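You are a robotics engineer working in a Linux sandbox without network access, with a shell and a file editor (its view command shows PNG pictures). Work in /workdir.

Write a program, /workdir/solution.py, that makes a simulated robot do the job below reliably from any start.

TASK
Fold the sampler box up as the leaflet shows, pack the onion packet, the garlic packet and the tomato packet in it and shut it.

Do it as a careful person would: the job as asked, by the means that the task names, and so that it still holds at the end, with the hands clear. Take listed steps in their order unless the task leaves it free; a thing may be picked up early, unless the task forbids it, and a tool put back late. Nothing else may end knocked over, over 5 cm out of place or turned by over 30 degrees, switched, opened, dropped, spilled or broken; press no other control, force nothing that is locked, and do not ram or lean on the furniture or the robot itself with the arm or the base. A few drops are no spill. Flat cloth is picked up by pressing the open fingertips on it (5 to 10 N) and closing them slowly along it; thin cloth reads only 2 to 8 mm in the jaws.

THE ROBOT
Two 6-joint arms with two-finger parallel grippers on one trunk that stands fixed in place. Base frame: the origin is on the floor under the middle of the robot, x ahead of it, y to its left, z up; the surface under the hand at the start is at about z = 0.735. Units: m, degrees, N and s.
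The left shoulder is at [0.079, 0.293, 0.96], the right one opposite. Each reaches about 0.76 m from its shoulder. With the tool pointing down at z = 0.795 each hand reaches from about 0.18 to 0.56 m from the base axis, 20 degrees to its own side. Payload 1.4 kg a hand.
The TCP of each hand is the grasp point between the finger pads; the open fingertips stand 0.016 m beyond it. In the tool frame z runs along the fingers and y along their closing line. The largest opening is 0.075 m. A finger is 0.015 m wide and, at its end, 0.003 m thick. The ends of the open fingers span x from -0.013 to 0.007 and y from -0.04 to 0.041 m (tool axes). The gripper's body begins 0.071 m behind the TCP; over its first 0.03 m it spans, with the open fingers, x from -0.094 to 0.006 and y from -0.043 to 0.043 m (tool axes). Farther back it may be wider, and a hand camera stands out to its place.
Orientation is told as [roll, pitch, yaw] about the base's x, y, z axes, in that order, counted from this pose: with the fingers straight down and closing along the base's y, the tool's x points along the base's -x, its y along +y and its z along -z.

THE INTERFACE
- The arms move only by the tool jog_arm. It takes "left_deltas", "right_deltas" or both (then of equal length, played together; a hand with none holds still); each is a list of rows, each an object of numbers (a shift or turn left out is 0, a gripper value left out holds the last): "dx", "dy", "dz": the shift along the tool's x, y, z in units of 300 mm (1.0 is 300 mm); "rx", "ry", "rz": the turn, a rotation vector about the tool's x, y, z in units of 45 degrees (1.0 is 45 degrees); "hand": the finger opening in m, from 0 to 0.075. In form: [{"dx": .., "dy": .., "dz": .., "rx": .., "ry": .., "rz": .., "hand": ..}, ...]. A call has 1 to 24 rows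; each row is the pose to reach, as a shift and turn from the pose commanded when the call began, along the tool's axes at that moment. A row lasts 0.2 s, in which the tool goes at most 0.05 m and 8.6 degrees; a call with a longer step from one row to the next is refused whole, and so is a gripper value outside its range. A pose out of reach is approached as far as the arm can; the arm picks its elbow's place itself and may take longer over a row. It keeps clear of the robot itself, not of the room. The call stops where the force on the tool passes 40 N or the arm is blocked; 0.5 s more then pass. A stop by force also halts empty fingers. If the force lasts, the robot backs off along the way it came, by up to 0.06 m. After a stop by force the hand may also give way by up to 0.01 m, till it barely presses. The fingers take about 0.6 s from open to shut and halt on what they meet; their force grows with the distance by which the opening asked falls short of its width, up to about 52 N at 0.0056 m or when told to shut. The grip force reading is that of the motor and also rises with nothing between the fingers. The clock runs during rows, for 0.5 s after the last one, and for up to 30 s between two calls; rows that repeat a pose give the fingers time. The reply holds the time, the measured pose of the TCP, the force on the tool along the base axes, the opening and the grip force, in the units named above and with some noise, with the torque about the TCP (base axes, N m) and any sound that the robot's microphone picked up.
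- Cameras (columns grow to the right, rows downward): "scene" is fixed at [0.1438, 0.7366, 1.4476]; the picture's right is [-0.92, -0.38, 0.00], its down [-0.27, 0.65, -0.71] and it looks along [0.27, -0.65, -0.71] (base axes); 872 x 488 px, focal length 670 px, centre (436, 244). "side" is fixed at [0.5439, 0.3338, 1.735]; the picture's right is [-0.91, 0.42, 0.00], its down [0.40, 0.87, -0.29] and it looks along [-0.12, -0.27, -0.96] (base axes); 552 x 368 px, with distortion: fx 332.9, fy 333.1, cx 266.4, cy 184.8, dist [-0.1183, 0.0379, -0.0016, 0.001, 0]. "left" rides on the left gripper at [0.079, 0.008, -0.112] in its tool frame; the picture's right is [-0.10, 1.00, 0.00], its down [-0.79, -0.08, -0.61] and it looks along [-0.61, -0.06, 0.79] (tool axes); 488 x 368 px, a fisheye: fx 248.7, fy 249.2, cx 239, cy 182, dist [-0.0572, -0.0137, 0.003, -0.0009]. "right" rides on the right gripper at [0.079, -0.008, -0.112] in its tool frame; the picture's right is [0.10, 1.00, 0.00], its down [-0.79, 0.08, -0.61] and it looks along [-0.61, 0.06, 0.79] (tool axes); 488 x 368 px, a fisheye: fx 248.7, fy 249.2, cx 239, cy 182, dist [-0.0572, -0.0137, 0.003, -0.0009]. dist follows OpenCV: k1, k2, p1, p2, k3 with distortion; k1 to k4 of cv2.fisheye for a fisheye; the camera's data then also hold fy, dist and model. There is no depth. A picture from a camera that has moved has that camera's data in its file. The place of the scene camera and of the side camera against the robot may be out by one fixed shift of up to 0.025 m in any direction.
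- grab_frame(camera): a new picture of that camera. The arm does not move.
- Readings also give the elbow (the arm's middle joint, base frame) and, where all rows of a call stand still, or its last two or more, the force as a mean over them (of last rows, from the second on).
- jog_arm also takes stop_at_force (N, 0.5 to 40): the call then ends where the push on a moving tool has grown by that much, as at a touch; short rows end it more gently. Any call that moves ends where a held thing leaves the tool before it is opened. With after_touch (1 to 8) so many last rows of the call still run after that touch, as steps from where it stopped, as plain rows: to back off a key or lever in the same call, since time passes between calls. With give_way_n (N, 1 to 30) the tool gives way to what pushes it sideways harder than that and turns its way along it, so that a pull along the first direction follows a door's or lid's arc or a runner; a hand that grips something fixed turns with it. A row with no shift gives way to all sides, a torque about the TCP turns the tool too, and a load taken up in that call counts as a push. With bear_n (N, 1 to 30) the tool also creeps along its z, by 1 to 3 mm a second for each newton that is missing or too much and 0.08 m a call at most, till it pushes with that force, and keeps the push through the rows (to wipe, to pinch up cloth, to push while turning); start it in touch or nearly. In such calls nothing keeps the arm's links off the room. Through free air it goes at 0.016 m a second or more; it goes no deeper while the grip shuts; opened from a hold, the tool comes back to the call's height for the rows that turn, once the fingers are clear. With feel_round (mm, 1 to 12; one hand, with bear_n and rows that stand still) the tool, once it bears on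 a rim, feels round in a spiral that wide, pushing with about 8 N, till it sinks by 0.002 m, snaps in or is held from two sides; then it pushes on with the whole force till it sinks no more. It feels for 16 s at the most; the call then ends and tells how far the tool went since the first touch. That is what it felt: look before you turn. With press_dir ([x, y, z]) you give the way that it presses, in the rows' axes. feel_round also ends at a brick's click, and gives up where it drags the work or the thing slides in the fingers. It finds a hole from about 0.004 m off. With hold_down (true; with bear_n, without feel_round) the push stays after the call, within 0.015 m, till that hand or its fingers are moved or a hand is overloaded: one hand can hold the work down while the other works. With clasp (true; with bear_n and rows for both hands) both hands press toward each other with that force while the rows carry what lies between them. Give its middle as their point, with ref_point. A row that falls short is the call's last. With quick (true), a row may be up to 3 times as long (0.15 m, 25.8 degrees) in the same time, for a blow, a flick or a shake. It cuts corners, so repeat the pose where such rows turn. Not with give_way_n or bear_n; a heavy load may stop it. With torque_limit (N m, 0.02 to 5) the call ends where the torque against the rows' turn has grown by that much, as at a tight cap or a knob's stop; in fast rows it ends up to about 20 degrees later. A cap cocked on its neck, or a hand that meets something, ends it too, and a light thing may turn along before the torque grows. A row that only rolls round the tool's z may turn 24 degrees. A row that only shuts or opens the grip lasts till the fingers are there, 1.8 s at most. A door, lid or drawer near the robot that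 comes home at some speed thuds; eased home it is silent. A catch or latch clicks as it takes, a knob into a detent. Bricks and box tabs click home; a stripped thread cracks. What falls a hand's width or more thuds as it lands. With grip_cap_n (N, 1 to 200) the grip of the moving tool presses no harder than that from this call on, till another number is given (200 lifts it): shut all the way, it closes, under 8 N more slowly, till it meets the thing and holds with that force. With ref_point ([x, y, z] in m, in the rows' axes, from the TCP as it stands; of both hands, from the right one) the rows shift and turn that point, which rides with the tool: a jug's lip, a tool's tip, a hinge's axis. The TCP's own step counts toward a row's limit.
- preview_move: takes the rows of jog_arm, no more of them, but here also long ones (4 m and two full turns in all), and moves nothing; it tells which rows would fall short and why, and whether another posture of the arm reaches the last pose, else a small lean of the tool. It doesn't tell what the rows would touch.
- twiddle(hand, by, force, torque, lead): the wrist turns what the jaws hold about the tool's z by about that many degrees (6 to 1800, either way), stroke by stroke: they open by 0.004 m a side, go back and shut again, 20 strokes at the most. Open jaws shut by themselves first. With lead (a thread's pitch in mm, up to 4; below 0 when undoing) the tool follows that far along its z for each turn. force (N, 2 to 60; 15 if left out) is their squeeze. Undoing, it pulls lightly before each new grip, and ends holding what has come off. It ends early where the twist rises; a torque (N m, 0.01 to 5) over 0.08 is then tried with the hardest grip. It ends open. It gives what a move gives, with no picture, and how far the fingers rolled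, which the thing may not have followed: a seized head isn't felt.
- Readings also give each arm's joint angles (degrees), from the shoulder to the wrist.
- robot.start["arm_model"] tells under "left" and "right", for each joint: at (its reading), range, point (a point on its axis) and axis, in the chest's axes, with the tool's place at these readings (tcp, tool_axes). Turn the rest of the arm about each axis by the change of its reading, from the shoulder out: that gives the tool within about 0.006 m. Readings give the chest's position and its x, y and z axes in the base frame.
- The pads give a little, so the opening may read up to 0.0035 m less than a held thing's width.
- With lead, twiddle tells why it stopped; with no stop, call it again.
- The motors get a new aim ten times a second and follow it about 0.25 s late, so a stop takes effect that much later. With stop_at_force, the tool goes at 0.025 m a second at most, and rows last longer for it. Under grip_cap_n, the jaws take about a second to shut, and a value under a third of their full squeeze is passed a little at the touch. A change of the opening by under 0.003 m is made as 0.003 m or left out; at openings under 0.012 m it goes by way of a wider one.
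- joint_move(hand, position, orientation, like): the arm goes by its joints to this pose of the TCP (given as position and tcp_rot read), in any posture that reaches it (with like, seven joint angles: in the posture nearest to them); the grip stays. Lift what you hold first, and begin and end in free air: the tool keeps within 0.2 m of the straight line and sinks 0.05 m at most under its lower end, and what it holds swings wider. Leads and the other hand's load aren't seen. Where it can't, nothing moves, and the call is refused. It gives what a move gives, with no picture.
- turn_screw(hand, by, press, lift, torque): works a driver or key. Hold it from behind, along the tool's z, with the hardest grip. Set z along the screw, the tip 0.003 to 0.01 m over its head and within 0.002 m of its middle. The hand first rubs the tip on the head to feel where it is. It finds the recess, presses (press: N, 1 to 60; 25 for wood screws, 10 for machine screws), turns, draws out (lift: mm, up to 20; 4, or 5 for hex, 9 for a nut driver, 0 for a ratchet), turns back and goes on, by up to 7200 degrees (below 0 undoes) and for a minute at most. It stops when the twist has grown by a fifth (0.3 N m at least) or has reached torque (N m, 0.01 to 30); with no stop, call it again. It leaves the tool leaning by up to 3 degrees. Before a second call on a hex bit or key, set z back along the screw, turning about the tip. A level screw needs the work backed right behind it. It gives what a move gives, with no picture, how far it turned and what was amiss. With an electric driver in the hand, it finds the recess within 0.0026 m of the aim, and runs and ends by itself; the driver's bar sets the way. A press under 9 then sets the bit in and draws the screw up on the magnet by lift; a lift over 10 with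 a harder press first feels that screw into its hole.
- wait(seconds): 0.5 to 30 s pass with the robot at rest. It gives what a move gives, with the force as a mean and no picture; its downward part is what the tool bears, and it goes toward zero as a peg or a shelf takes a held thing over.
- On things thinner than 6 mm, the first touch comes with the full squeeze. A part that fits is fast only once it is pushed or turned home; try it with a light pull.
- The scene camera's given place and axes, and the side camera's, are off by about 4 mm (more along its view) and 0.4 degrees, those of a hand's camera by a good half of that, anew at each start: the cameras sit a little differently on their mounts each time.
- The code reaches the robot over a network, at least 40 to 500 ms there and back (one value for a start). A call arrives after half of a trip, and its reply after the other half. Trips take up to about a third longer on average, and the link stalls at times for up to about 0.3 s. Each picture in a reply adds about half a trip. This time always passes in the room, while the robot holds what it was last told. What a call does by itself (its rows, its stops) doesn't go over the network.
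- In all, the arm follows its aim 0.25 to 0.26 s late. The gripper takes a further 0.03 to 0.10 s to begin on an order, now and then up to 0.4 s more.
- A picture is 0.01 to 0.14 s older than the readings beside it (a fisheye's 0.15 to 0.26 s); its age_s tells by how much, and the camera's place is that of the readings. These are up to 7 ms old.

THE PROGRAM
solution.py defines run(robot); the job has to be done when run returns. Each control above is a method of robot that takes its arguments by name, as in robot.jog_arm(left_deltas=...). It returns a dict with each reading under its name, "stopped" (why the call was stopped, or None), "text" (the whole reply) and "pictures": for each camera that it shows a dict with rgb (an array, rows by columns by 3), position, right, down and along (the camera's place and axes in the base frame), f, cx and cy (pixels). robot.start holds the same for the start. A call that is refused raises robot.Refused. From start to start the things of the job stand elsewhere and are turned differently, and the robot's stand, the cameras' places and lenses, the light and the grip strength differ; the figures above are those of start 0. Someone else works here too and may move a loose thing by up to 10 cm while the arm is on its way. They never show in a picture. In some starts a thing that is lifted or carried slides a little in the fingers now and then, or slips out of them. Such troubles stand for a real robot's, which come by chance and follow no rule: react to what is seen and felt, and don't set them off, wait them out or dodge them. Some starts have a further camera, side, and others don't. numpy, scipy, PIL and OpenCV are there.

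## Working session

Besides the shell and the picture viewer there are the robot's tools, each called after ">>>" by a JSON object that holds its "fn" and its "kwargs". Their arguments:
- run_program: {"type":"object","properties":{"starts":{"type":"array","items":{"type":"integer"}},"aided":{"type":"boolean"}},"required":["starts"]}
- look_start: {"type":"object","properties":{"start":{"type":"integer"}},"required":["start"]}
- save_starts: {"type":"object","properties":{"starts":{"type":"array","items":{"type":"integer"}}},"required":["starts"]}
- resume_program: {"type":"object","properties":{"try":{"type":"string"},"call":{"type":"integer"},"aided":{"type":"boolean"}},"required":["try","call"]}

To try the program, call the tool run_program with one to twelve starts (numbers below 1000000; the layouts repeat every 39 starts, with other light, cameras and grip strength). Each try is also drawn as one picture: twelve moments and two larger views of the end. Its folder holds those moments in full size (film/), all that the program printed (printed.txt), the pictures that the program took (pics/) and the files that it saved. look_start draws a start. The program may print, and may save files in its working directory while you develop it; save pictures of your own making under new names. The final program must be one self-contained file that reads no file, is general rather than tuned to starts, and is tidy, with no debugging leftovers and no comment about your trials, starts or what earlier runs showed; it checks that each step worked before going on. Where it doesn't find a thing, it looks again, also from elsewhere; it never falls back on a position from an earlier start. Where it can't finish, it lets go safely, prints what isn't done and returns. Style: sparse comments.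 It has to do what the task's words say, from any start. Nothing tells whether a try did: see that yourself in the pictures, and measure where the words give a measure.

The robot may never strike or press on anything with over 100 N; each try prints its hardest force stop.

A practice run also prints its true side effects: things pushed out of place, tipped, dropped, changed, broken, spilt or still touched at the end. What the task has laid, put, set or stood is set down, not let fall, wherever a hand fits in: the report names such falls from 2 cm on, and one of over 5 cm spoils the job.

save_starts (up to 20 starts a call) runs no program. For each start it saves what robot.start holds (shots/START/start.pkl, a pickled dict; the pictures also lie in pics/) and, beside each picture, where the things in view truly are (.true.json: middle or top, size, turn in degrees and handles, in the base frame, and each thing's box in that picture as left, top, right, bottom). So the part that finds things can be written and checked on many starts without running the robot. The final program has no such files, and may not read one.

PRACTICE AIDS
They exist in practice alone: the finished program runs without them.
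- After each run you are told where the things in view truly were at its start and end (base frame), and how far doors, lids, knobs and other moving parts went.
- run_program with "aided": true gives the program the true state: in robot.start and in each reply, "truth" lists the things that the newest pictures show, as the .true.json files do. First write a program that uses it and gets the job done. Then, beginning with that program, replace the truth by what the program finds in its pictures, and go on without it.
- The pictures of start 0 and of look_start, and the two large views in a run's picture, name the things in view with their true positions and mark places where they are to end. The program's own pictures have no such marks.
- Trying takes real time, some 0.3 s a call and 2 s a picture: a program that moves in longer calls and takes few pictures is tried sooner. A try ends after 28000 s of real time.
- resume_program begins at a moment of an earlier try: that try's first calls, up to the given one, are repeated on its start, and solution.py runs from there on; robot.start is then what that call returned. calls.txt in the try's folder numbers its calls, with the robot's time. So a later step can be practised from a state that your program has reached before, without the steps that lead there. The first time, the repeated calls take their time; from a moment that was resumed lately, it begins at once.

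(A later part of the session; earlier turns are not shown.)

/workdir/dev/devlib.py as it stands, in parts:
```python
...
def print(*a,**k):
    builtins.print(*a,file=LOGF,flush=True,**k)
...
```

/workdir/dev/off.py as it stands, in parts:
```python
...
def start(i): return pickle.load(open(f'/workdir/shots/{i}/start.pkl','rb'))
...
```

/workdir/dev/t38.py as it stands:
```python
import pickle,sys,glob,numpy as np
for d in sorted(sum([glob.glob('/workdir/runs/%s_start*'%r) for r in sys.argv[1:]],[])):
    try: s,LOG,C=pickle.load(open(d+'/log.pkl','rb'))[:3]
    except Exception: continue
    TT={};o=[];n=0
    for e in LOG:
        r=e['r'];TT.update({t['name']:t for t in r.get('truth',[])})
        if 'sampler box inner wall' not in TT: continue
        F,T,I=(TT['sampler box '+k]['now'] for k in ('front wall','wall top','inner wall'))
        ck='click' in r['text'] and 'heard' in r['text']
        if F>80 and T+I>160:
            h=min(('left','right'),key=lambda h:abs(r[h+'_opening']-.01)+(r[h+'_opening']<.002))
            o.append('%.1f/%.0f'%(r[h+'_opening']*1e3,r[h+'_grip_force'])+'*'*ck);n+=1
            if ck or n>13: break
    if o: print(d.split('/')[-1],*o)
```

```bash
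cd /workdir/dev; cat t37.py; cat devlib.py; python3 t38.py 074 075 078 080 081
```

```text
import pickle,sys,numpy as np
from scipy.spatial.transform import Rotation as R
s,LOG,C=pickle.load(open('/workdir/runs/'+sys.argv[1]+'/log.pkl','rb'))[:3];h=sys.argv[4]
off=np.array([float(x) for x in sys.argv[5].split(',')]+[0])/1e3;TT={};I=lambda v:','.join(str(int(round(x))) for x in v)
for e in LOG:
    r=e['r'];TT.update({t['name']:t for t in r.get('truth',[])});b=TT.get('sampler box')
    if float(sys.argv[2])<=r['t']<=float(sys.argv[3]):
        Rb=R.from_euler('z',b['yaw'],degrees=True).as_matrix();T=e['arms'][h]['tool'];loc=lambda p:(T[:3,3]+T[:3,:3]@np.array(p)/1e3-off-[*b['centre'][:2],.735])@Rb*1e3
        print(r['t'],'tip',I(loc([0,0,16])),'heel',I(loc([-83,0,-82])),'z',I(T[:3,2]@Rb*100),'F',I(np.array(r[h+'_force'])@Rb),'M',I(np.array(r[h+'_wrist_torque'])@Rb*100),'g',r[h+'_grip_force'],'T',TT['sampler box wall top']['now'],b['tilt'])


import pickle,builtins,time,zlib
SHORT={'left side':'LS','right side':'RS','left back ear':'LB','right back ear':'RB','left front ear':'LF','right front ear':'RF','front wall':'F','wall top':'T','inner wall':'I','back wall':'B','lid':'L','left lid wing':'LW','right lid wing':'RW','lid flap':'P'}
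TRUTH={};FRESH=[]
I=lambda v:','.join(str(int(round(x))) for x in v)
def tangles(): return {n:TRUTH['sampler box '+n]['now'] for n in SHORT if 'sampler box '+n in TRUTH}
def tbox():
    t=TRUTH['sampler box'];return Box.lying(*t['centre'][:2],t['yaw'],{**dict.fromkeys(SHORT,0.),**tangles()})
def astr(a): return ' '.join(f'{SHORT[k]}{round(v)}'+'?'*('sampler box '+k not in FRESH) for k,v in a.items() if abs(v)>=1)
def show(rig,tag,hands=HANDS):
    b=TRUTH.get('sampler box')
    print(tag,astr(tangles()),'|',b and I(list(np.array(b['centre'])*1000)+[b['yaw'],b['tilt']]),*['%s e%s'%(h[0].upper(),I((rig.arms[h].tool-rig.arms[h].goal)[:3,3]*1000)) for h in hands])
LOG=[];CAMS=[];CREW=[]
_init=Crew.__init__
def init(self,robot):
    _init(self,robot);CREW[:]=[self]
Crew.__init__=init
_take=Rig.take
def take(self,reply):
    r=_take(self,reply)
    TRUTH.update({t['name']:t for t in reply.get('truth',[])});FRESH[:]=[t['name'] for t in reply.get('truth',[])]
    LOG.append(dict(r={k:v for k,v in reply.items() if k not in('pictures',)},arms={h:dict(q=a.q,qc=a.q_cmd,qg=a.q_goal,way=a.way,w=a.wrench,tool=a.tool,goal=a.goal,jaw=a.jaw) for h,a in self.arms.items()},box=CREW and CREW[0].box and (CREW[0].box.place.tolist(),{k:float(v) for k,v in CREW[0].box.angles.items()})))
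    return r
Rig.take=take
_picture=Rig.picture
def picture(self,camera):
    c=_picture(self,camera)
    CAMS.append(dict(name=camera,T=c.T.copy(),links=c.links,mount=getattr(c,'mount',None),truth=dict(TRUTH),t=self.reply['t']))
    return c
Rig.picture=picture
LOGF=open('log.txt','w')
def print(*a,**k):
    builtins.print(*a,file=LOGF,flush=True,**k)
def run(robot):
    import traceback
    np.set_printoptions(precision=1,suppress=True,linewidth=200)
    TRUTH.update({t['name']:t for t in robot.start.get('truth',[])})
    try: main(robot)
    except Exception: print(traceback.format_exc()[-900:])
    finally: pickle.dump((dict(robot.start,pictures=None),LOG,CAMS,MEAS),open('log.pkl','wb'))
def resume(robot,live=False):
    crew=Job(robot);d=STATES[min(STATES,key=lambda t:abs(t-robot.start['t']))]
    if TRUTH: TRUTH.update({**d['truth'],**TRUTH})
    crew.rig.reply=robot.start;crew.before=tangles()
    for h,arm in crew.arms.items(): arm.offset,arm.seat=np.array(d[h][0]),np.array(d[h][1])
    crew.rig.places={k:np.array(v) for k,v in d['places'].items()};crew.box=Box.lying(*d['place'],d['angles']);crew.packets={k:np.array(v) for k,v in d['packets'].items()};crew.rig.clicks=d['clicks'];crew.packed=d.get('packed',{})
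    tall=np.arange(260)[:,None]>=np.array(d['tall'])[None];crew.table=Table(d['edge'],np.unpackbits(np.frombuffer(zlib.decompress(d['low']),np.uint8)).reshape(260,400)>0,tall)
    for h,arm in crew.arms.items():
        a=d['arms'][h];arm.q_cmd,arm.q_goal,arm.way,arm.wrench=(np.array(a[k]) for k in ('qc','qg','way','w'));arm.cmd=arm.fk(arm.q_cmd);arm.synced=True;arm.jaw=a['jaw'] or (arm.opening>.02)*arm.opening
    mark(crew,'r')
    return crew
def mark(crew,tag):
    d={h:(a.offset.tolist(),a.seat.tolist()) for h,a in crew.arms.items()};d.update(places={k:v.tolist() for k,v in crew.rig.places.items()},place=crew.box.place.tolist(),angles={k:float(v) for k,v in crew.box.angles.items()})
    t=crew.table;d.update(packets={k:v.tolist() for k,v in crew.packets.items()},clicks=crew.rig.clicks,packed={k:float(v) for k,v in crew.packed.items()},edge=float(t.edge),tall=(260-t.tall.sum(0)).tolist(),low=zlib.compress(np.packbits(t.taken&~t.tall).tobytes()))
    open('state_%s.py'%tag,'w').write('STATE=%r\n'%d);print('mark',tag,'t',crew.rig.reply['t'])
_approach=Crew.approach
def approach(crew,task):
    t0=time.process_time();hand,legs,paths=r=_approach(crew,task);Rb=crew.box.T[:3,:3];T=paths[1][hand][0].T;hold=paths[0].get(other(hand),[None])[0];crew.before=tangles()
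    print('>',task.name,hand,'z',I(T[:3,2]@Rb*100),'x',I(T[:3,0]@Rb*100),'hold',hold and I(carry(inv(crew.box.T)@hold.T,TIP)*1000),'err',I(shift_to(tbox().place,crew.box.place)*[1e3,1e3,1]) if TRUTH else '','t',crew.rig.reply['t'],'cpu %.1f'%(time.process_time()-t0))
    return r
Crew.approach=approach
_run=Crew.run;VERBOSE=[0]
def run_leg(crew,hand,leg,path,persist):
    n=len(LOG)
    try: _run(crew,hand,leg,path,persist)
    finally:
        if VERBOSE[0]>1: [crew.rig.picture(c) for c in (other(hand),'scene')]
        arm,w,Rb=crew.arms[hand],path[hand][-1],crew.box.T[:3,:3];now=tangles()
        snd=[l for e in LOG[n:] for l in e['r']['text'].splitlines() if 'heard' in l]
        snd+=['LEFT' for e in LOG[n:] if persist and 'left the tool' in str(e['r']['stopped'])]
        if VERBOSE[0] or snd: print('   jaw %.1f/%.1f'%(arm.opening*1e3,w.jaw*1e3),'e',I((carry(arm.tool,w.at)-carry(w.T,w.at))@Rb*1e3),'F',I(arm.force@Rb),'x',I(crew.extra.values()),'lag',round(gap(arm.seen,arm.cmd)[0]*1e3),astr({k:v for k,v in now.items() if abs(v-crew.before.get(k,0))>2}),*snd,*(['aid e',I((carry(crew.arms[other(hand)].tool,TIP)-carry(path[other(hand)][-1].T,TIP))@Rb*1e3),'box',I((tbox().T[:3,3]-crew.box.T[:3,3])@Rb*1e3),TRUTH['sampler box']['tilt']] if leg[-1].aid else []))
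Crew.run=run_leg
_slide=Crew.slide
def slide_(crew,target):
    v=VERBOSE[0];VERBOSE[0]=0;r=_slide(crew,target);VERBOSE[0]=v
    if r: print('  slid',r,I(target*[1e3,1e3,1]),'->',I(crew.box.place*[1e3,1e3,1]))
    return r
Crew.slide=slide_

CHEAT=[0];MEAS=[]
_measure=Job.measure
def measure(crew,spans,*a,**k):
    n=len(CAMS);before=crew.box;t0=time.process_time();_measure(crew,spans,*a,**k);b=crew.box
    MEAS.append(dict(cams=list(range(n,len(CAMS))),place=before.place,angles=before.angles,spans=spans,got=b.angles,truth=dict(TRUTH),t=crew.rig.reply['t']))
    if not TRUTH: return print('  =',' '.join('%s%.0f'%(SHORT[k],b.angles[k]) for k in spans),I(b.place*[1e3,1e3,1]))
    t=tbox();bad={k:v for k,v in t.angles.items() if abs(v-b.angles[k])>6}
    print('  =',' '.join('%s%.0f/%.0f'%(SHORT[k],b.angles[k],t.angles[k]) for k in spans),'| off:',' '.join('%s%.0f/%.0f'%(SHORT[k],b.angles[k],v) for k,v in bad.items() if k not in spans),'|',I(t.place*[1e3,1e3,1]),'err',I(shift_to(t.place,b.place)*[1e3,1e3,1]),'tilt',TRUTH['sampler box']['tilt'],'cpu %.1f'%(time.process_time()-t0))
    if CHEAT[0]: crew.box=b.bent(bad)
Job.measure=measure
_recover=Job.recover
def recover(crew):
    import sys;e=sys.exc_info()[1]
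    print('!',str(e).replace('out of reach, approached as far as the arm can','').replace('; the commanded pose is now the measured one','')[:120],astr(tangles()),'t',crew.rig.reply['t']);_recover(crew)
Job.recover=recover
_read=read_box
def read_box(cams,box,spans):
    r=_read(cams,box,spans)
    if r[0]<.75: print('  share %.2f'%r[0],len(cams),I(r[1].place*[1e3,1e3,1]),TRUTH and I(tbox().place*[1e3,1e3,1]))
    return r
def tpacket(n):
    t=TRUTH[n+' packet'];return pose(rot(EZ,t['yaw']),np.array(t['centre'])-.01*EZ)
_seek=Job.seek
def seek(crew,n):
    r=_seek(crew,n)
    if TRUTH: print('  seen',n,I(carry(inv(crew.box.T),r[:3,3])*1e3),'true',I(carry(inv(tbox().T),tpacket(n)[:3,3])*1e3),round(wrap(TRUTH[n+' packet']['yaw']-tbox().place[2])),TRUTH[n+' packet']['tilt'])
    return r
Job.seek=seek
def chain(crew,first=0,last=99):
    for i,step in list(enumerate(crew.steps()))[first:last]:
        step();mark(crew,str(i))
    crew.recover();crew.rig.rest(10);crew.rig.picture('scene');TRUTH and show(crew.rig,'end',[])
074_start14 17.9/20 9.9/18 8.4/52 8.4/52 9.1/10*
074_start2 19.1/26 17.8/25 8.3/60 8.3/60 9.2/12*
074_start26 18.4/24 18.0/26 8.6/38 8.6/38 8.6/38 8.6/38 8.6/39 29.5/0 29.5/0 74.5/0 74.5/0 74.9/0 74.9/0 74.9/0*
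074_start28 18.2/22 13.4/21 8.4/53 8.4/53 9.2/10*
074_start4 18.7/18 8.8/27 8.5/58 8.4/58 9.0/15 9.0/15 9.0/15 30.4/0 30.4/0 74.6/0 74.6/0 74.6/0 74.6/0 74.6/0*
075_start18 17.8/27 17.4/25 9.0/16 9.0/16 8.5/40 8.5/40 8.5/40 29.5/0
075_start19 19.8/24 19.4/27 8.7/54 8.4/54 9.1/10*
075_start22 19.3/8 13.0/17 8.8/27 8.6/26 8.5/25 8.5/26 8.5/26 8.6/26 18.2/9 10.4/8 8.5/38 8.5/38 8.3/38 8.3/38
075_start28 18.0/21 10.6/21 8.4/53 8.4/53 9.2/9*
075_start37 18.6/25 18.4/24 8.4/57 8.4/56 9.2/11*
075_start39 13.8/22 8.8/26 8.4/52 8.4/52 9.3/10*
075_start7 34.2/2 11.7/5 9.3/10 8.6/31 8.6/31 8.6/31 8.6/31 8.6/31 8.6/31 8.6/32 10.2/4 8.5/33 8.5/34 8.5/33
078_start7 10.9/9 8.6/19 8.5/25 8.5/25 8.2/52 8.2/51 8.8/12 9.3/11 9.3/11*
080_start22 10.1/12 8.5/26 8.5/26 8.5/26 8.5/27 8.5/26 8.5/27 8.5/27 8.5/27 8.5/26 14.9/3 8.3/38 8.3/38 8.3/38
081_start22 10.6/9 8.3/38 8.3/38 8.3/37 8.3/38 8.3/38 8.3/38 8.5/38 8.5/38 8.5/38 34.9/2 34.9/2 11.3/7 9.0/12
```

```bash
cd /workdir/runs; ls 081_start22; head -c 600 081_start22/calls.txt; echo; grep -n "grip_cap" 081_start22/calls.txt | tail -22 | cut -c1-260
```

```text
calls.txt
film
film.png
log.pkl
log.txt
pics
printed.txt
solution.py
state_r.py
1 0.8 s joint_move
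2 1.7 s joint_move
3 1.8 s grab_frame
4 1.9 s grab_frame
5 4.3 s jog_arm
6 4.4 s grab_frame
7 4.6 s grab_frame
8 8.6 s jog_arm
9 8.7 s grab_frame
10 12.8 s jog_arm
11 12.9 s grab_frame
12 18.7 s jog_arm
13 20.7 s jog_arm
14 20.8 s grab_frame
15 24.8 s jog_arm
16 24.9 s grab_frame
17 28.9 s jog_arm
18 29.0 s grab_frame
19 29.3 s preview_move
20 33.1 s jog_arm
21 33.2 s grab_frame
22 33.5 s preview_move
23 38.9 s jog_arm
24 41.0 s jog_arm
25 41.1 s grab_frame
26 45.2 s jog_arm
27 45.4 s grab_frame
28 50.6 s jog_arm
29 50.7 s grab_frame
30 52.8 s jog_arm
31 52.9 s grab_frame
32
```

```bash
cd /workdir/dev; cat > t39.py <<'E'
import pickle,sys,numpy as np
s,LOG,C=pickle.load(open('/workdir/runs/'+sys.argv[1]+'/log.pkl','rb'))[:3];h=sys.argv[4]
for e in LOG:
    r=e['r']
    if float(sys.argv[2])<=r['t']<=float(sys.argv[3]):
        print(r['t'],'ord %.1f'%(e['arms'][h]['jaw']*1e3),'op %.1f'%(r[h+'_opening']*1e3),'g',r[h+'_grip_force'],r['stopped'],[l for l in r['text'].splitlines() if not l.startswith(('left_','right_','t:','chest'))][:3])
E
cat ../runs/081_start22/log.txt | head -40
```

```text
mark r t 904.8
> inner wall left z 28,48,-83 x 96,-14,24 hold 55,40,6 err 21,2,0 t 913.8 cpu 0.6
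   jaw 74.9/75.0 e 3,0,2 F -1,0,3 x 0 lag 7 
   jaw 55.6/55.0 e -6,4,0 F -1,2,-2 x 0 lag 34 LS80 LF94 RF94 F91 T29 I67
   jaw 44.3/45.0 e -4,1,0 F -2,-3,10 x 2 lag 42 RS84 LF89 RF89 F88 I99
   jaw 35.8/35.0 e -5,5,1 F -1,4,11 x 2 lag 60 LS85 RS85 LF89 RF89 F89 T38 I104
   jaw 10.6/23.3 e -3,-7,-1 F -1,-5,2 x 0 lag 7 LS88 RS88 LF90 RF90 F91 T54 I122
   jaw 8.3/10.0 e -4,0,1 F -2,6,0 x 0 lag 5 LS88 RS88 LF90 RF90 F91 T58 I122
   jaw 8.3/10.0 e -4,-1,1 F -2,6,-1 x 0 lag 5 LS88 RS88 LF90 RF90 F91 T58 I121
   jaw 8.3/10.0 e -4,-1,1 F -2,6,0 x 0 lag 5 LS88 RS88 LF90 RF90 F91 T58 I121
   jaw 8.3/10.0 e -3,0,5 F 7,-7,8 x 0 lag 7 LS88 RS88 LF90 RF90 F90 T60 I120
   jaw 8.5/10.0 e -3,-1,3 F 7,-6,29 x 0 lag 47 LS88 RS88 LF90 RF90 F90 T60 I119
   jaw 8.5/10.0 e -3,1,5 F 5,0,1 x 0 lag 21 LS88 RS88 LF90 RF90 F90 T60 I119
   jaw 25.9/26.0 e -3,0,-2 F 1,-1,-3 x 0 lag 15 LS88?
  = LS85/82 RS80/81 F49/51 T44/34 | off: LF68/81 RF69/80 I60/72 | 474,169,-110 err 18,4,0 tilt 0 cpu 6.5
> inner wall left z 28,48,-83 x 96,-14,24 hold 55,40,6 err 20,1,0 t 975.9 cpu 0.6
   jaw 74.9/75.0 e 2,1,1 F -2,0,2 x 0 lag 8 
   jaw 54.9/55.0 e -5,4,-1 F -1,1,-3 x 0 lag 36 LF94 RF94 F90 T29 I67
   jaw 45.4/45.0 e -3,5,1 F -1,0,8 x 1 lag 42 RS83 LF89 RF89 F88 T29 I97
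   jaw 34.9/35.0 e -2,-6,-8 F 1,-1,1 x -2 lag 28 LS87 RS87 LF90 RF90 F89 T52 I113 LEFT
   jaw 9.0/23.3 e -2,-9,-7 F 0,-5,1 x 0 lag 5 LS88 RS88 LF90 RF90 F91 T59 I120
   jaw 8.5/10.0 e -4,-1,-5 F 0,6,-2 x 0 lag 9 LS88 RS88 LF90 RF90 F91 T59 I121
   jaw 8.5/10.0 e -4,0,-4 F 0,6,-2 x 0 lag 9 LS88 RS88 LF90 RF90 F91 T59 I121
   jaw 8.5/10.0 e -4,0,-4 F -1,6,-2 x 0 lag 9 LS88 RS88 LF90 RF90 F91 T59 I121
   jaw 8.5/10.0 e -5,0,5 F 8,-9,9 x 0 lag 10 LS88 RS88 LF90 RF90 F90 T60 I120
   jaw 8.5/10.0 e -5,-1,3 F 7,-5,28 x 0 lag 45 LS88 RS88 LF90 RF90 F90 T60 I119
   jaw 8.5/10.0 e -6,1,5 F 6,-3,0 x 0 lag 28 LS88 RS88 LF90 RF90 F90 T60 I119
   jaw 26.1/26.0 e -3,-2,-1 F 0,-1,-3 x 0 lag 14 LS88?
! None LS88? RS81 LB68 RB68 LF81 RF80 F51 T34 I72 t 1018.6
  = LS85/82 RS81/81 F50/51 T45/34 | off: LF68/81 RF69/80 I57/72 | 476,173,-113 err 18,6,-1 tilt 0 cpu 7.0
LS82 RS81 LB68 RB68 LF81 RF80 F51 T34 I72
```

```bash
cd /workdir/dev; python3 t39.py 081_start22 925 1010 left; echo; python3 t39.py 078_start7 0 9999 right | head -30;  head -16 ../runs/078_start7/log.txt
```

```text
926.2 ord 45.0 op 44.3 g 0.4 None ["left joints allow a turn about the tool's z of: [210.0, -30.0]", "right joints allow a turn about the tool's z of: [150.0, -90.0]"]
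927.2 ord 45.0 op 44.3 g 1.3 None ["left joints allow a turn about the tool's z of: [210.0, -30.0]", "right joints allow a turn about the tool's z of: [150.0, -90.0]"]
928.2 ord 45.0 op 44.3 g 0.5 None ["left joints allow a turn about the tool's z of: [210.0, -30.0]", "right joints allow a turn about the tool's z of: [150.0, -90.0]"]
929.7 ord 35.0 op 35.8 g 2.1 None ["left joints allow a turn about the tool's z of: [210.0, -30.0]", "right joints allow a turn about the tool's z of: [150.0, -90.0]"]
931.7 ord 0.0 op 22.5 g 8.0 None ["left joints allow a turn about the tool's z of: [210.0, -30.0]", "right joints allow a turn about the tool's z of: [150.0, -90.0]"]
933.3 ord 0.0 op 10.6 g 9.2 None []
934.5 ord 0.0 op 8.3 g 38.1 None ["left joints allow a turn about the tool's z of: [210.0, -30.0]", "right joints allow a turn about the tool's z of: [150.0, -90.0]"]
935.6 ord 0.0 op 8.3 g 37.8 None []
937.4 ord 0.0 op 8.3 g 37.4 None ["left joints allow a turn about the tool's z of: [210.0, -30.0]", "right joints allow a turn about the tool's z of: [150.0, -90.0]"]
939.0 ord 0.0 op 8.3 g 37.6 None []
940.0 ord 0.0 op 8.3 g 37.8 None ["left joints allow a turn about the tool's z of: [210.0, -30.0]", "right joints allow a turn about the tool's z of: [150.0, -90.0]"]
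941.6 ord 0.0 op 8.3 g 37.6 None ["left joints allow a turn about the tool's z of: [200.0, -40.0]", "right joints allow a turn about the tool's z of: [150.0, -90.0]"]
943.8 ord 0.0 op 8.5 g 38.0 None ["left joints allow a turn about the tool's z of: [200.0, -40.0]", "right joints allow a turn about the tool's z of: [150.0, -90.0]"]
945.5 ord 0.0 op 8.5 g 37.8 None []
947.3 ord 0.0 op 8.5 g 38.1 None ["left joints allow a turn about the tool's z of: [200.0, -40.0]", "right joints allow a turn about the tool's z of: [150.0, -90.0]"]
949.6 ord 26.0 op 25.9 g 3.4 None ["left joints allow a turn about the tool's z of: [200.0, -40.0]", "right joints allow a turn about the tool's z of: [150.0, -90.0]"]
952.0 ord 26.0 op 26.6 g 0.1 None ["left joints allow a turn about the tool's z of: [200.0, -40.0]", "right joints allow a turn about the tool's z of: [140.0, -90.0]"]
958.4 ord 75.0 op 74.9 g 0.0 None ["left joints allow a turn about the tool's z of: [150.0, -90.0]", "right joints allow a turn about the tool's z of: [120.0, -110.0]"]
960.4 ord 75.0 op 74.9 g 0.1 None ["left joints allow a turn about the tool's z of: [120.0, -120.0]", "right joints allow a turn about the tool's z of: [120.0, -120.0]"]
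973.6 ord 75.0 op 74.9 g 0.1 None ["left joints allow a turn about the tool's z of: [210.0, -30.0]", "right joints allow a turn about the tool's z of: [140.0, -90.0]"]
975.9 ord 75.0 op 74.9 g 0.0 None ["left joints allow a turn about the tool's z of: [210.0, -30.0]", "right joints allow a turn about the tool's z of: [140.0, -90.0]"]
978.0 ord 75.0 op 74.9 g 0.1 None ["left joints allow a turn about the tool's z of: [210.0, -30.0]", "right joints allow a turn about the tool's z of: [140.0, -90.0]"]
980.8 ord 75.0 op 74.9 g 0.1 None ["right joints allow a turn about the tool's z of: [140.0, -90.0]"]
982.5 ord 75.0 op 74.9 g 0.1 None ["left joints allow a turn about the tool's z of: [210.0, -30.0]", "right joints allow a turn about the tool's z of: [140.0, -90.0]"]
985.3 ord 55.0 op 54.9 g 1.7 None ["left joints allow a turn about the tool's z of: [210.0, -30.0]", "right joints allow a turn about the tool's z of: [140.0, -90.0]"]
988.1 ord 45.0 op 45.4 g 1.4 None ["left joints allow a turn about the tool's z of: [210.0, -30.0]", "right joints allow a turn about the tool's z of: [140.0, -90.0]"]
989.2 ord 45.0 op 45.4 g 1.4 None ["left joints allow a turn about the tool's z of: [210.0, -30.0]", "right joints allow a turn about the tool's z of: [140.0, -90.0]"]
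990.6 ord 35.0 op 36.0 g 12.0 None ["left joints allow a turn about the tool's z of: [210.0, -30.0]", "right joints allow a turn about the tool's z of: [140.0, -90.0]"]
991.8 ord 35.0 op 34.7 g 0.9 stopped in row 1 (left hand): the held thing left the tool; the commanded pose is now the measured one ["left joints allow a turn about the tool's z of: [130.0, -30.0]", "right joints allow a turn about the tool's z of: [140.0, -90.0]", 'stopped in row 1 (left hand): the held thing left the tool; the commanded pose is now the measured one']
993.7 ord 35.0 op 34.9 g 2.0 None ["left joints allow a turn about the tool's z of: [210.0, -30.0]", "right joints allow a turn about the tool's z of: [140.0, -90.0]"]
994.7 ord 35.0 op 34.9 g 1.6 None ["left joints allow a turn about the tool's z of: [210.0, -30.0]", "right joints allow a turn about the tool's z of: [140.0, -90.0]"]
995.7 ord 35.0 op 34.9 g 1.5 None ["left joints allow a turn about the tool's z of: [210.0, -30.0]", "right joints allow a turn about the tool's z of: [140.0, -90.0]"]
996.8 ord 35.0 op 34.9 g 1.7 None ["left joints allow a turn about the tool's z of: [210.0, -30.0]", "right joints allow a turn about the tool's z of: [140.0, -90.0]"]
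998.8 ord 0.0 op 11.3 g 6.8 None ["left joints allow a turn about the tool's z of: [210.0, -30.0]", "right joints allow a turn about the tool's z of: [140.0, -90.0]"]
1000.4 ord 0.0 op 9.0 g 11.8 None []
1001.6 ord 0.0 op 8.5 g 36.5 None ["left joints allow a turn about the tool's z of: [210.0, -30.0]", "right joints allow a turn about the tool's z of: [140.0, -90.0]"]
1002.7 ord 0.0 op 8.5 g 37.1 None []
1004.4 ord 0.0 op 8.5 g 36.8 None ["left joints allow a turn about the tool's z of: [210.0, -30.0]", "right joints allow a turn about the tool's z of: [140.0, -90.0]"]
1006.0 ord 0.0 op 8.5 g 37.0 None []
1007.0 ord 0.0 op 8.5 g 36.7 None ["left joints allow a turn about the tool's z of: [210.0, -30.0]", "right joints allow a turn about the tool's z of: [140.0, -90.0]"]
1008.6 ord 0.0 op 8.5 g 37.1 None ["left joints allow a turn about the tool's z of: [200.0, -40.0]", "right joints allow a turn about the tool's z of: [140.0, -90.0]"]

710.3 ord 0.0 op 0.6 g 0.0 None ["left joints allow a turn about the tool's z of: [140.0, -100.0]", "right joints allow a turn about the tool's z of: [50.0, -190.0]", 'stops so far: 1, the hardest at 43 N']
712.8 ord 0.0 op 0.6 g 0.0 None ["left joints allow a turn about the tool's z of: [140.0, -100.0]", "right joints allow a turn about the tool's z of: [50.0, -190.0]", 'stops so far: 1, the hardest at 43 N']
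715.5 ord 0.0 op 0.3 g 0.2 None ["right joints allow a turn about the tool's z of: [50.0, -190.0]", 'stops so far: 1, the hardest at 43 N']
717.3 ord 0.0 op 0.3 g 0.2 None ["left joints allow a turn about the tool's z of: [140.0, -100.0]", "right joints allow a turn about the tool's z of: [50.0, -190.0]", 'stops so far: 1, the hardest at 43 N']
720.7 ord 0.0 op 0.3 g 0.1 None ["left joints allow a turn about the tool's z of: [150.0, -90.0]", "right joints allow a turn about the tool's z of: [50.0, -190.0]", 'stops so far: 1, the hardest at 43 N']
723.0 ord 0.0 op 0.3 g 0.0 None ["left joints allow a turn about the tool's z of: [160.0, -80.0]", "right joints allow a turn about the tool's z of: [50.0, -190.0]", 'stops so far: 1, the hardest at 43 N']
724.2 ord 0.0 op 0.3 g 0.0 None ["left joints allow a turn about the tool's z of: [160.0, -80.0]", "right joints allow a turn about the tool's z of: [50.0, -190.0]", 'stops so far: 1, the hardest at 43 N']
725.3 ord 0.0 op 0.3 g 0.0 None ["left joints allow a turn about the tool's z of: [160.0, -80.0]", "right joints allow a turn about the tool's z of: [50.0, -190.0]", 'stops so far: 1, the hardest at 43 N']
726.4 ord 0.0 op 0.3 g 0.0 None ["left joints allow a turn about the tool's z of: [160.0, -80.0]", "right joints allow a turn about the tool's z of: [50.0, -190.0]", 'stops so far: 1, the hardest at 43 N']
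727.9 ord 0.0 op 0.2 g 0.0 None ["left joints allow a turn about the tool's z of: [150.0, -90.0]", "right joints allow a turn about the tool's z of: [50.0, -190.0]", 'stops so far: 1, the hardest at 43 N']
730.1 ord 0.0 op 0.2 g 0.1 None ["left joints allow a turn about the tool's z of: [160.0, -80.0]", "right joints allow a turn about the tool's z of: [50.0, -190.0]", 'stops so far: 1, the hardest at 43 N']
731.8 ord 0.0 op 0.2 g 0.1 None ['stops so far: 1, the hardest at 43 N']
733.1 ord 0.0 op 0.2 g 0.0 None ["left joints allow a turn about the tool's z of: [160.0, -90.0]", "right joints allow a turn about the tool's z of: [50.0, -190.0]", 'stops so far: 1, the hardest at 43 N']
734.3 ord 0.0 op 0.2 g 0.1 None ['stops so far: 1, the hardest at 43 N']
736.0 ord 0.0 op 0.2 g 0.0 None ["left joints allow a turn about the tool's z of: [160.0, -90.0]", "right joints allow a turn about the tool's z of: [50.0, -190.0]", 'stops so far: 1, the hardest at 43 N']
737.7 ord 0.0 op 0.2 g 0.1 None ['stops so far: 1, the hardest at 43 N']
739.9 ord 0.0 op 0.2 g 0.2 None ["left joints allow a turn about the tool's z of: [160.0, -90.0]", "right joints allow a turn about the tool's z of: [50.0, -190.0]", 'stops so far: 1, the hardest at 43 N']
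741.0 ord 0.0 op 0.2 g 0.1 None ["left joints allow a turn about the tool's z of: [160.0, -90.0]", "right joints allow a turn about the tool's z of: [50.0, -190.0]", 'stops so far: 1, the hardest at 43 N']
742.7 ord 0.0 op 0.2 g 0.0 None ['stops so far: 1, the hardest at 43 N']
744.8 ord 0.0 op 0.2 g 0.0 None ["left joints allow a turn about the tool's z of: [160.0, -90.0]", "right joints allow a turn about the tool's z of: [50.0, -190.0]", 'stops so far: 1, the hardest at 43 N']
746.0 ord 0.0 op 0.2 g 0.2 None ["left joints allow a turn about the tool's z of: [160.0, -90.0]", "right joints allow a turn about the tool's z of: [50.0, -190.0]", 'stops so far: 1, the hardest at 43 N']
747.6 ord 0.0 op 0.2 g 0.1 None ['stops so far: 1, the hardest at 43 N']
748.8 ord 0.0 op 0.2 g 0.1 None ["left joints allow a turn about the tool's z of: [160.0, -90.0]", "right joints allow a turn about the tool's z of: [50.0, -190.0]", 'stops so far: 1, the hardest at 43 N']
750.9 ord 0.0 op 0.3 g 0.1 None ["left joints allow a turn about the tool's z of: [160.0, -80.0]", 'stops so far: 1, the hardest at 43 N']
752.6 ord 0.0 op 0.3 g 0.0 None ["left joints allow a turn about the tool's z of: [160.0, -80.0]", 'stops so far: 1, the hardest at 43 N']
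754.3 ord 0.0 op 0.3 g 0.3 None ["left joints allow a turn about the tool's z of: [160.0, -80.0]", 'stops so far: 1, the hardest at 43 N']
756.1 ord 0.0 op 0.3 g 0.2 None ["left joints allow a turn about the tool's z of: [160.0, -90.0]", 'stops so far: 1, the hardest at 43 N']
758.2 ord 0.0 op 0.6 g 0.1 None ["right joints allow a turn about the tool's z of: [50.0, -190.0]", 'stops so far: 1, the hardest at 43 N']
759.9 ord 0.0 op 0.6 g 0.0 None ["right joints allow a turn about the tool's z of: [50.0, -80.0]", 'stops so far: 1, the hardest at 43 N']
761.6 ord 0.0 op 0.6 g 0.0 None ["right joints allow a turn about the tool's z of: [50.0, -50.0]", 'stops so far: 1, the hardest at 43 N']
mark r t 703.7
> inner wall left z 0,50,-87 x 100,0,0 hold 30,40,3 err 12,-7,-1 t 710.3 cpu 0.5
   jaw 60.0/60.0 e 0,2,0 F -1,0,3 x 0 lag 6 LF77 RF76 F45
   jaw 49.8/45.0 e -3,-2,0 F 5,-6,5 x 0 lag 9 LS78 RS78 LF90 RF90 F75 T8 I90
   jaw 48.2/45.0 e -4,1,7 F 0,1,15 x 4 lag 34 LS85 RS85 LF88 RF88 F78 T16 I99
   jaw 46.9/35.0 e -3,3,14 F 1,7,23 x 4 lag 52 LS85 RS85 LF88 RF88 F78 T8 I107
   jaw 45.0/23.3 e -3,1,0 F 3,-2,3 x 0 lag 9 LS90 RS90 LF89 RF89 F78 T25 I102
   jaw 43.7/10.0 e -5,7,2 F -3,5,-1 x 0 lag 8 LS90 RS90 LF89 RF89 F79 T17 I109
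   jaw 41.9/10.0 e -5,7,2 F -3,5,-2 x 0 lag 8 LS90 RS90 LF89 RF89 F80 T4 I121
   jaw 43.4/10.0 e -5,7,-6 F 1,1,1 x 0 lag 12 LS89 RS89 LF89 RF89 F78 T27 I100
   jaw 39.8/10.0 e -5,7,-6 F 2,1,-1 x 0 lag 13 LS89 RS89 LF89 RF89 F81 T2 I123
   jaw 41.6/10.0 e -5,7,-1 F 1,1,4 x 0 lag 14 LS90 RS90 LF89 RF89 F79 T16 I111
   jaw 39.7/10.0 e -5,8,-1 F 2,0,3 x 0 lag 14 LS89 RS89 LF89 RF89 F81 T2 I124
   jaw 41.4/10.0 e -6,8,-6 F 1,2,-7 x 0 lag 17 LS89 RS89 LF89 RF89 F79 T14 I112 B2
! the left hand missed its grip LS89 RS89 LB69 RB69 LF89 RF89 F79 T14 I112 B2 t 748.8
  = LS83/79 RS79/78 F49/52 T37/22 | off: LF69/79 RF68/78 I60/73 | 403,141,-161 err 10,-8,-1 tilt 0 cpu 7.2
```

```bash
cd /workdir/dev; grep -E " (93[0-9]|94[0-1])\.[0-9] s" ../runs/081_start22/calls.txt; cat > ../solution.py <<'E'
def run(robot):
    def g(tag, rows, **o):
        r = robot.jog_arm(left_deltas=rows, **o)
        r2 = robot.wait(seconds=1)
        print(tag, o, '%.1f/%.0f' % (r['left_opening']*1e3, r['left_grip_force']), '%.1f/%.0f' % (r2['left_opening']*1e3, r2['left_grip_force']), r['stopped'])
    print(robot.start['left_opening'], robot.start['left_grip_force'])
    g('none', [{'dx':0}]*2, grip_cap_n=8)
    g('0', [{'hand':0}]*2, grip_cap_n=8)
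    g('0', [{'hand':0}]*2, grip_cap_n=200)
    g('0', [{'hand':0}]*2, grip_cap_n=10)
    g('0', [{'hand':0}]*2, grip_cap_n=200)
    g('.009', [{'hand':0.009}]*2, grip_cap_n=200)
    g('0', [{'hand':0}]*2, grip_cap_n=200)
    g('none', [{'dx':0}]*2, grip_cap_n=8)
    g('.014', [{'hand':0.014}]*2, grip_cap_n=200)
    g('0', [{'hand':0}]*2, grip_cap_n=10)
    g('none', [{'dx':0}]*2, grip_cap_n=200)
    g('none', [{'dx':0}]*2, grip_cap_n=10)
E
```

```text
615 931.7 s jog_arm
616 933.3 s wait
617 934.5 s jog_arm
618 935.6 s wait
619 937.4 s jog_arm
620 939.0 s wait
621 940.0 s jog_arm
622 941.6 s jog_arm
```

>>> {"fn": "resume_program", "kwargs": {"try": "081_start22", "call": 620, "aided": true}}

```text
start 22: the program ran to its end; ended at 972 s after 24 calls; force stops 0; side effects: sampler is still touched; sampler front is still touched; sampler inner is still touched; picture: runs/082_start22/film.png
truly, at the start (base frame, m): sampler box middle [0.524, 0.219, 0.736], turned -37.0 degrees; onion packet middle [0.43, -0.214, 0.751], turned 82.0 degrees; sampler box inside top [0.525, 0.221, 0.738], turned -37.0 degrees; garlic packet middle [0.438, -0.126, 0.751], turned 85.0 degrees; tomato packet middle [0.446, -0.039, 0.751], turned 88.0 degrees; sampler box left front ear middle [0.371, 0.215, 0.736], turned to -0.0 degrees (shut 90.0, open 0.0); sampler box left side middle [0.428, 0.291, 0.736], turned to 0.0 degrees (shut 90.0, open 0.0); sampler box wall top middle [0.453, 0.123, 0.736], turned to -0.0 degrees (shut 90.0, open 0.0); sampler box front wall middle [0.469, 0.145, 0.736], turned to -0.0 degrees (shut 90.0, open 0.0); sampler box inner wall middle [0.437, 0.102, 0.736], turned to 0.0 degrees (shut 90.0, open 0.0); sampler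 box left back ear middle [0.483, 0.365, 0.736], turned to 0.0 degrees (shut 90.0, open 0.0); sampler box back wall middle [0.58, 0.294, 0.736], turned to -0.0 degrees (shut 90.0, open 0.0); sampler box right front ear middle [0.564, 0.072, 0.736], turned to -0.0 degrees (shut 90.0, open 0.0); sampler box right side middle [0.621, 0.148, 0.736], turned to 0.0 degrees (shut 90.0, open 0.0); sampler box left lid wing middle [0.545, 0.432, 0.736], turned to 0.0 degrees (shut 90.0, open 0.0); sampler box lid middle [0.632, 0.364, 0.736], turned to -0.0 degrees (shut 90.0, open 0.0)
truly, at the end (base frame, m): sampler box middle [0.473, 0.167, 0.736], turned -109.0 degrees; onion packet middle [0.43, -0.214, 0.751], turned 82.0 degrees; sampler box inside top [0.475, 0.167, 0.738], turned -109.0 degrees; garlic packet middle [0.438, -0.126, 0.751], turned 85.0 degrees; tomato packet middle [0.446, -0.039, 0.751], turned 88.0 degrees; sampler box right back ear middle [0.52, 0.074, 0.761], turned to 67.9 degrees (shut 90.0, open 0.0); sampler box inner wall middle [0.414, 0.188, 0.764], turned to 120.5 degrees (shut 90.0, open 0.0); sampler box front wall middle [0.408, 0.19, 0.76], turned to 90.6 degrees (shut 90.0, open 0.0); sampler box wall top middle [0.411, 0.189, 0.785], turned to 58.7 degrees (shut 90.0, open 0.0); sampler box right side middle [0.441, 0.076, 0.76], turned to 87.9 degrees (shut 90.0, open 0.0); sampler box back wall middle [0.56, 0.137, 0.736], turned to 0.1 degrees (shut 90.0, open 0.0); sampler box left back ear middle [0.568, 0.211, 0.761], turned to 68.0 degrees (shut 90.0, open 0.0); sampler box right lid wing middle [0.609, 0.003, 0.737], turned to 0.2 degrees (shut 90.0, open 0.0); sampler box left side middle [0.505, 0.259, 0.76], turned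 to 87.9 degrees (shut 90.0, open 0.0); sampler box lid middle [0.643, 0.108, 0.737], turned to -0.1 degrees (shut 90.0, open 0.0); packet tray middle [0.438, -0.126, 0.74], turned -5.0 degrees
truly, parts that move: sampler box left front ear turns from 90 (shut) to 0 (open) degrees: -0 at the start, -0 to 93.8 on the way, 90 at the end; sampler box left side turns from 90 (shut) to 0 (open) degrees: 0 at the start, 0 to 87.9 on the way, 87.9 at the end; sampler box wall top turns from 90 (shut) to 0 (open) degrees: -0 at the start, -0 to 58.7 on the way, 58.7 at the end; sampler box front wall turns from 90 (shut) to 0 (open) degrees: -0 at the start, -0 to 90.7 on the way, 90.6 at the end; sampler box inner wall turns from 90 (shut) to 0 (open) degrees: 0 at the start, 0 to 122.1 on the way, 120.5 at the end; sampler box left back ear turns from 90 (shut) to 0 (open) degrees: 0 at the start, 0 to 68.1 on the way, 68 at the end; sampler box back wall turns from 90 (shut) to 0 (open) degrees: -0 at the start, -0 to 0.2 on the way, 0.1 at the end; sampler box right front ear turns from 90 (shut) to 0 (open) degrees: -0 at the start, -0 to 93.8 on the way, 90 at the end
0.0083 37.9
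none {'grip_cap_n': 8} 8.3/37 8.3/38 None
0 {'grip_cap_n': 8} 8.3/38 8.3/38 None
0 {'grip_cap_n': 200} 8.3/38 8.3/38 None
0 {'grip_cap_n': 10} 8.3/38 8.3/38 None
0 {'grip_cap_n': 200} 8.3/38 8.3/38 None
.009 {'grip_cap_n': 200} 9.2/10 9.2/9 None
0 {'grip_cap_n': 200} 8.3/57 8.3/56 None
none {'grip_cap_n': 8} 9.0/10 9.0/10 None
.014 {'grip_cap_n': 200} 14.2/2 14.2/2 None
0 {'grip_cap_n': 10} 9.7/9 9.5/7 None
none {'grip_cap_n': 200} 8.3/51 8.3/52 None
none {'grip_cap_n': 10} 8.8/12 8.8/12 None
```

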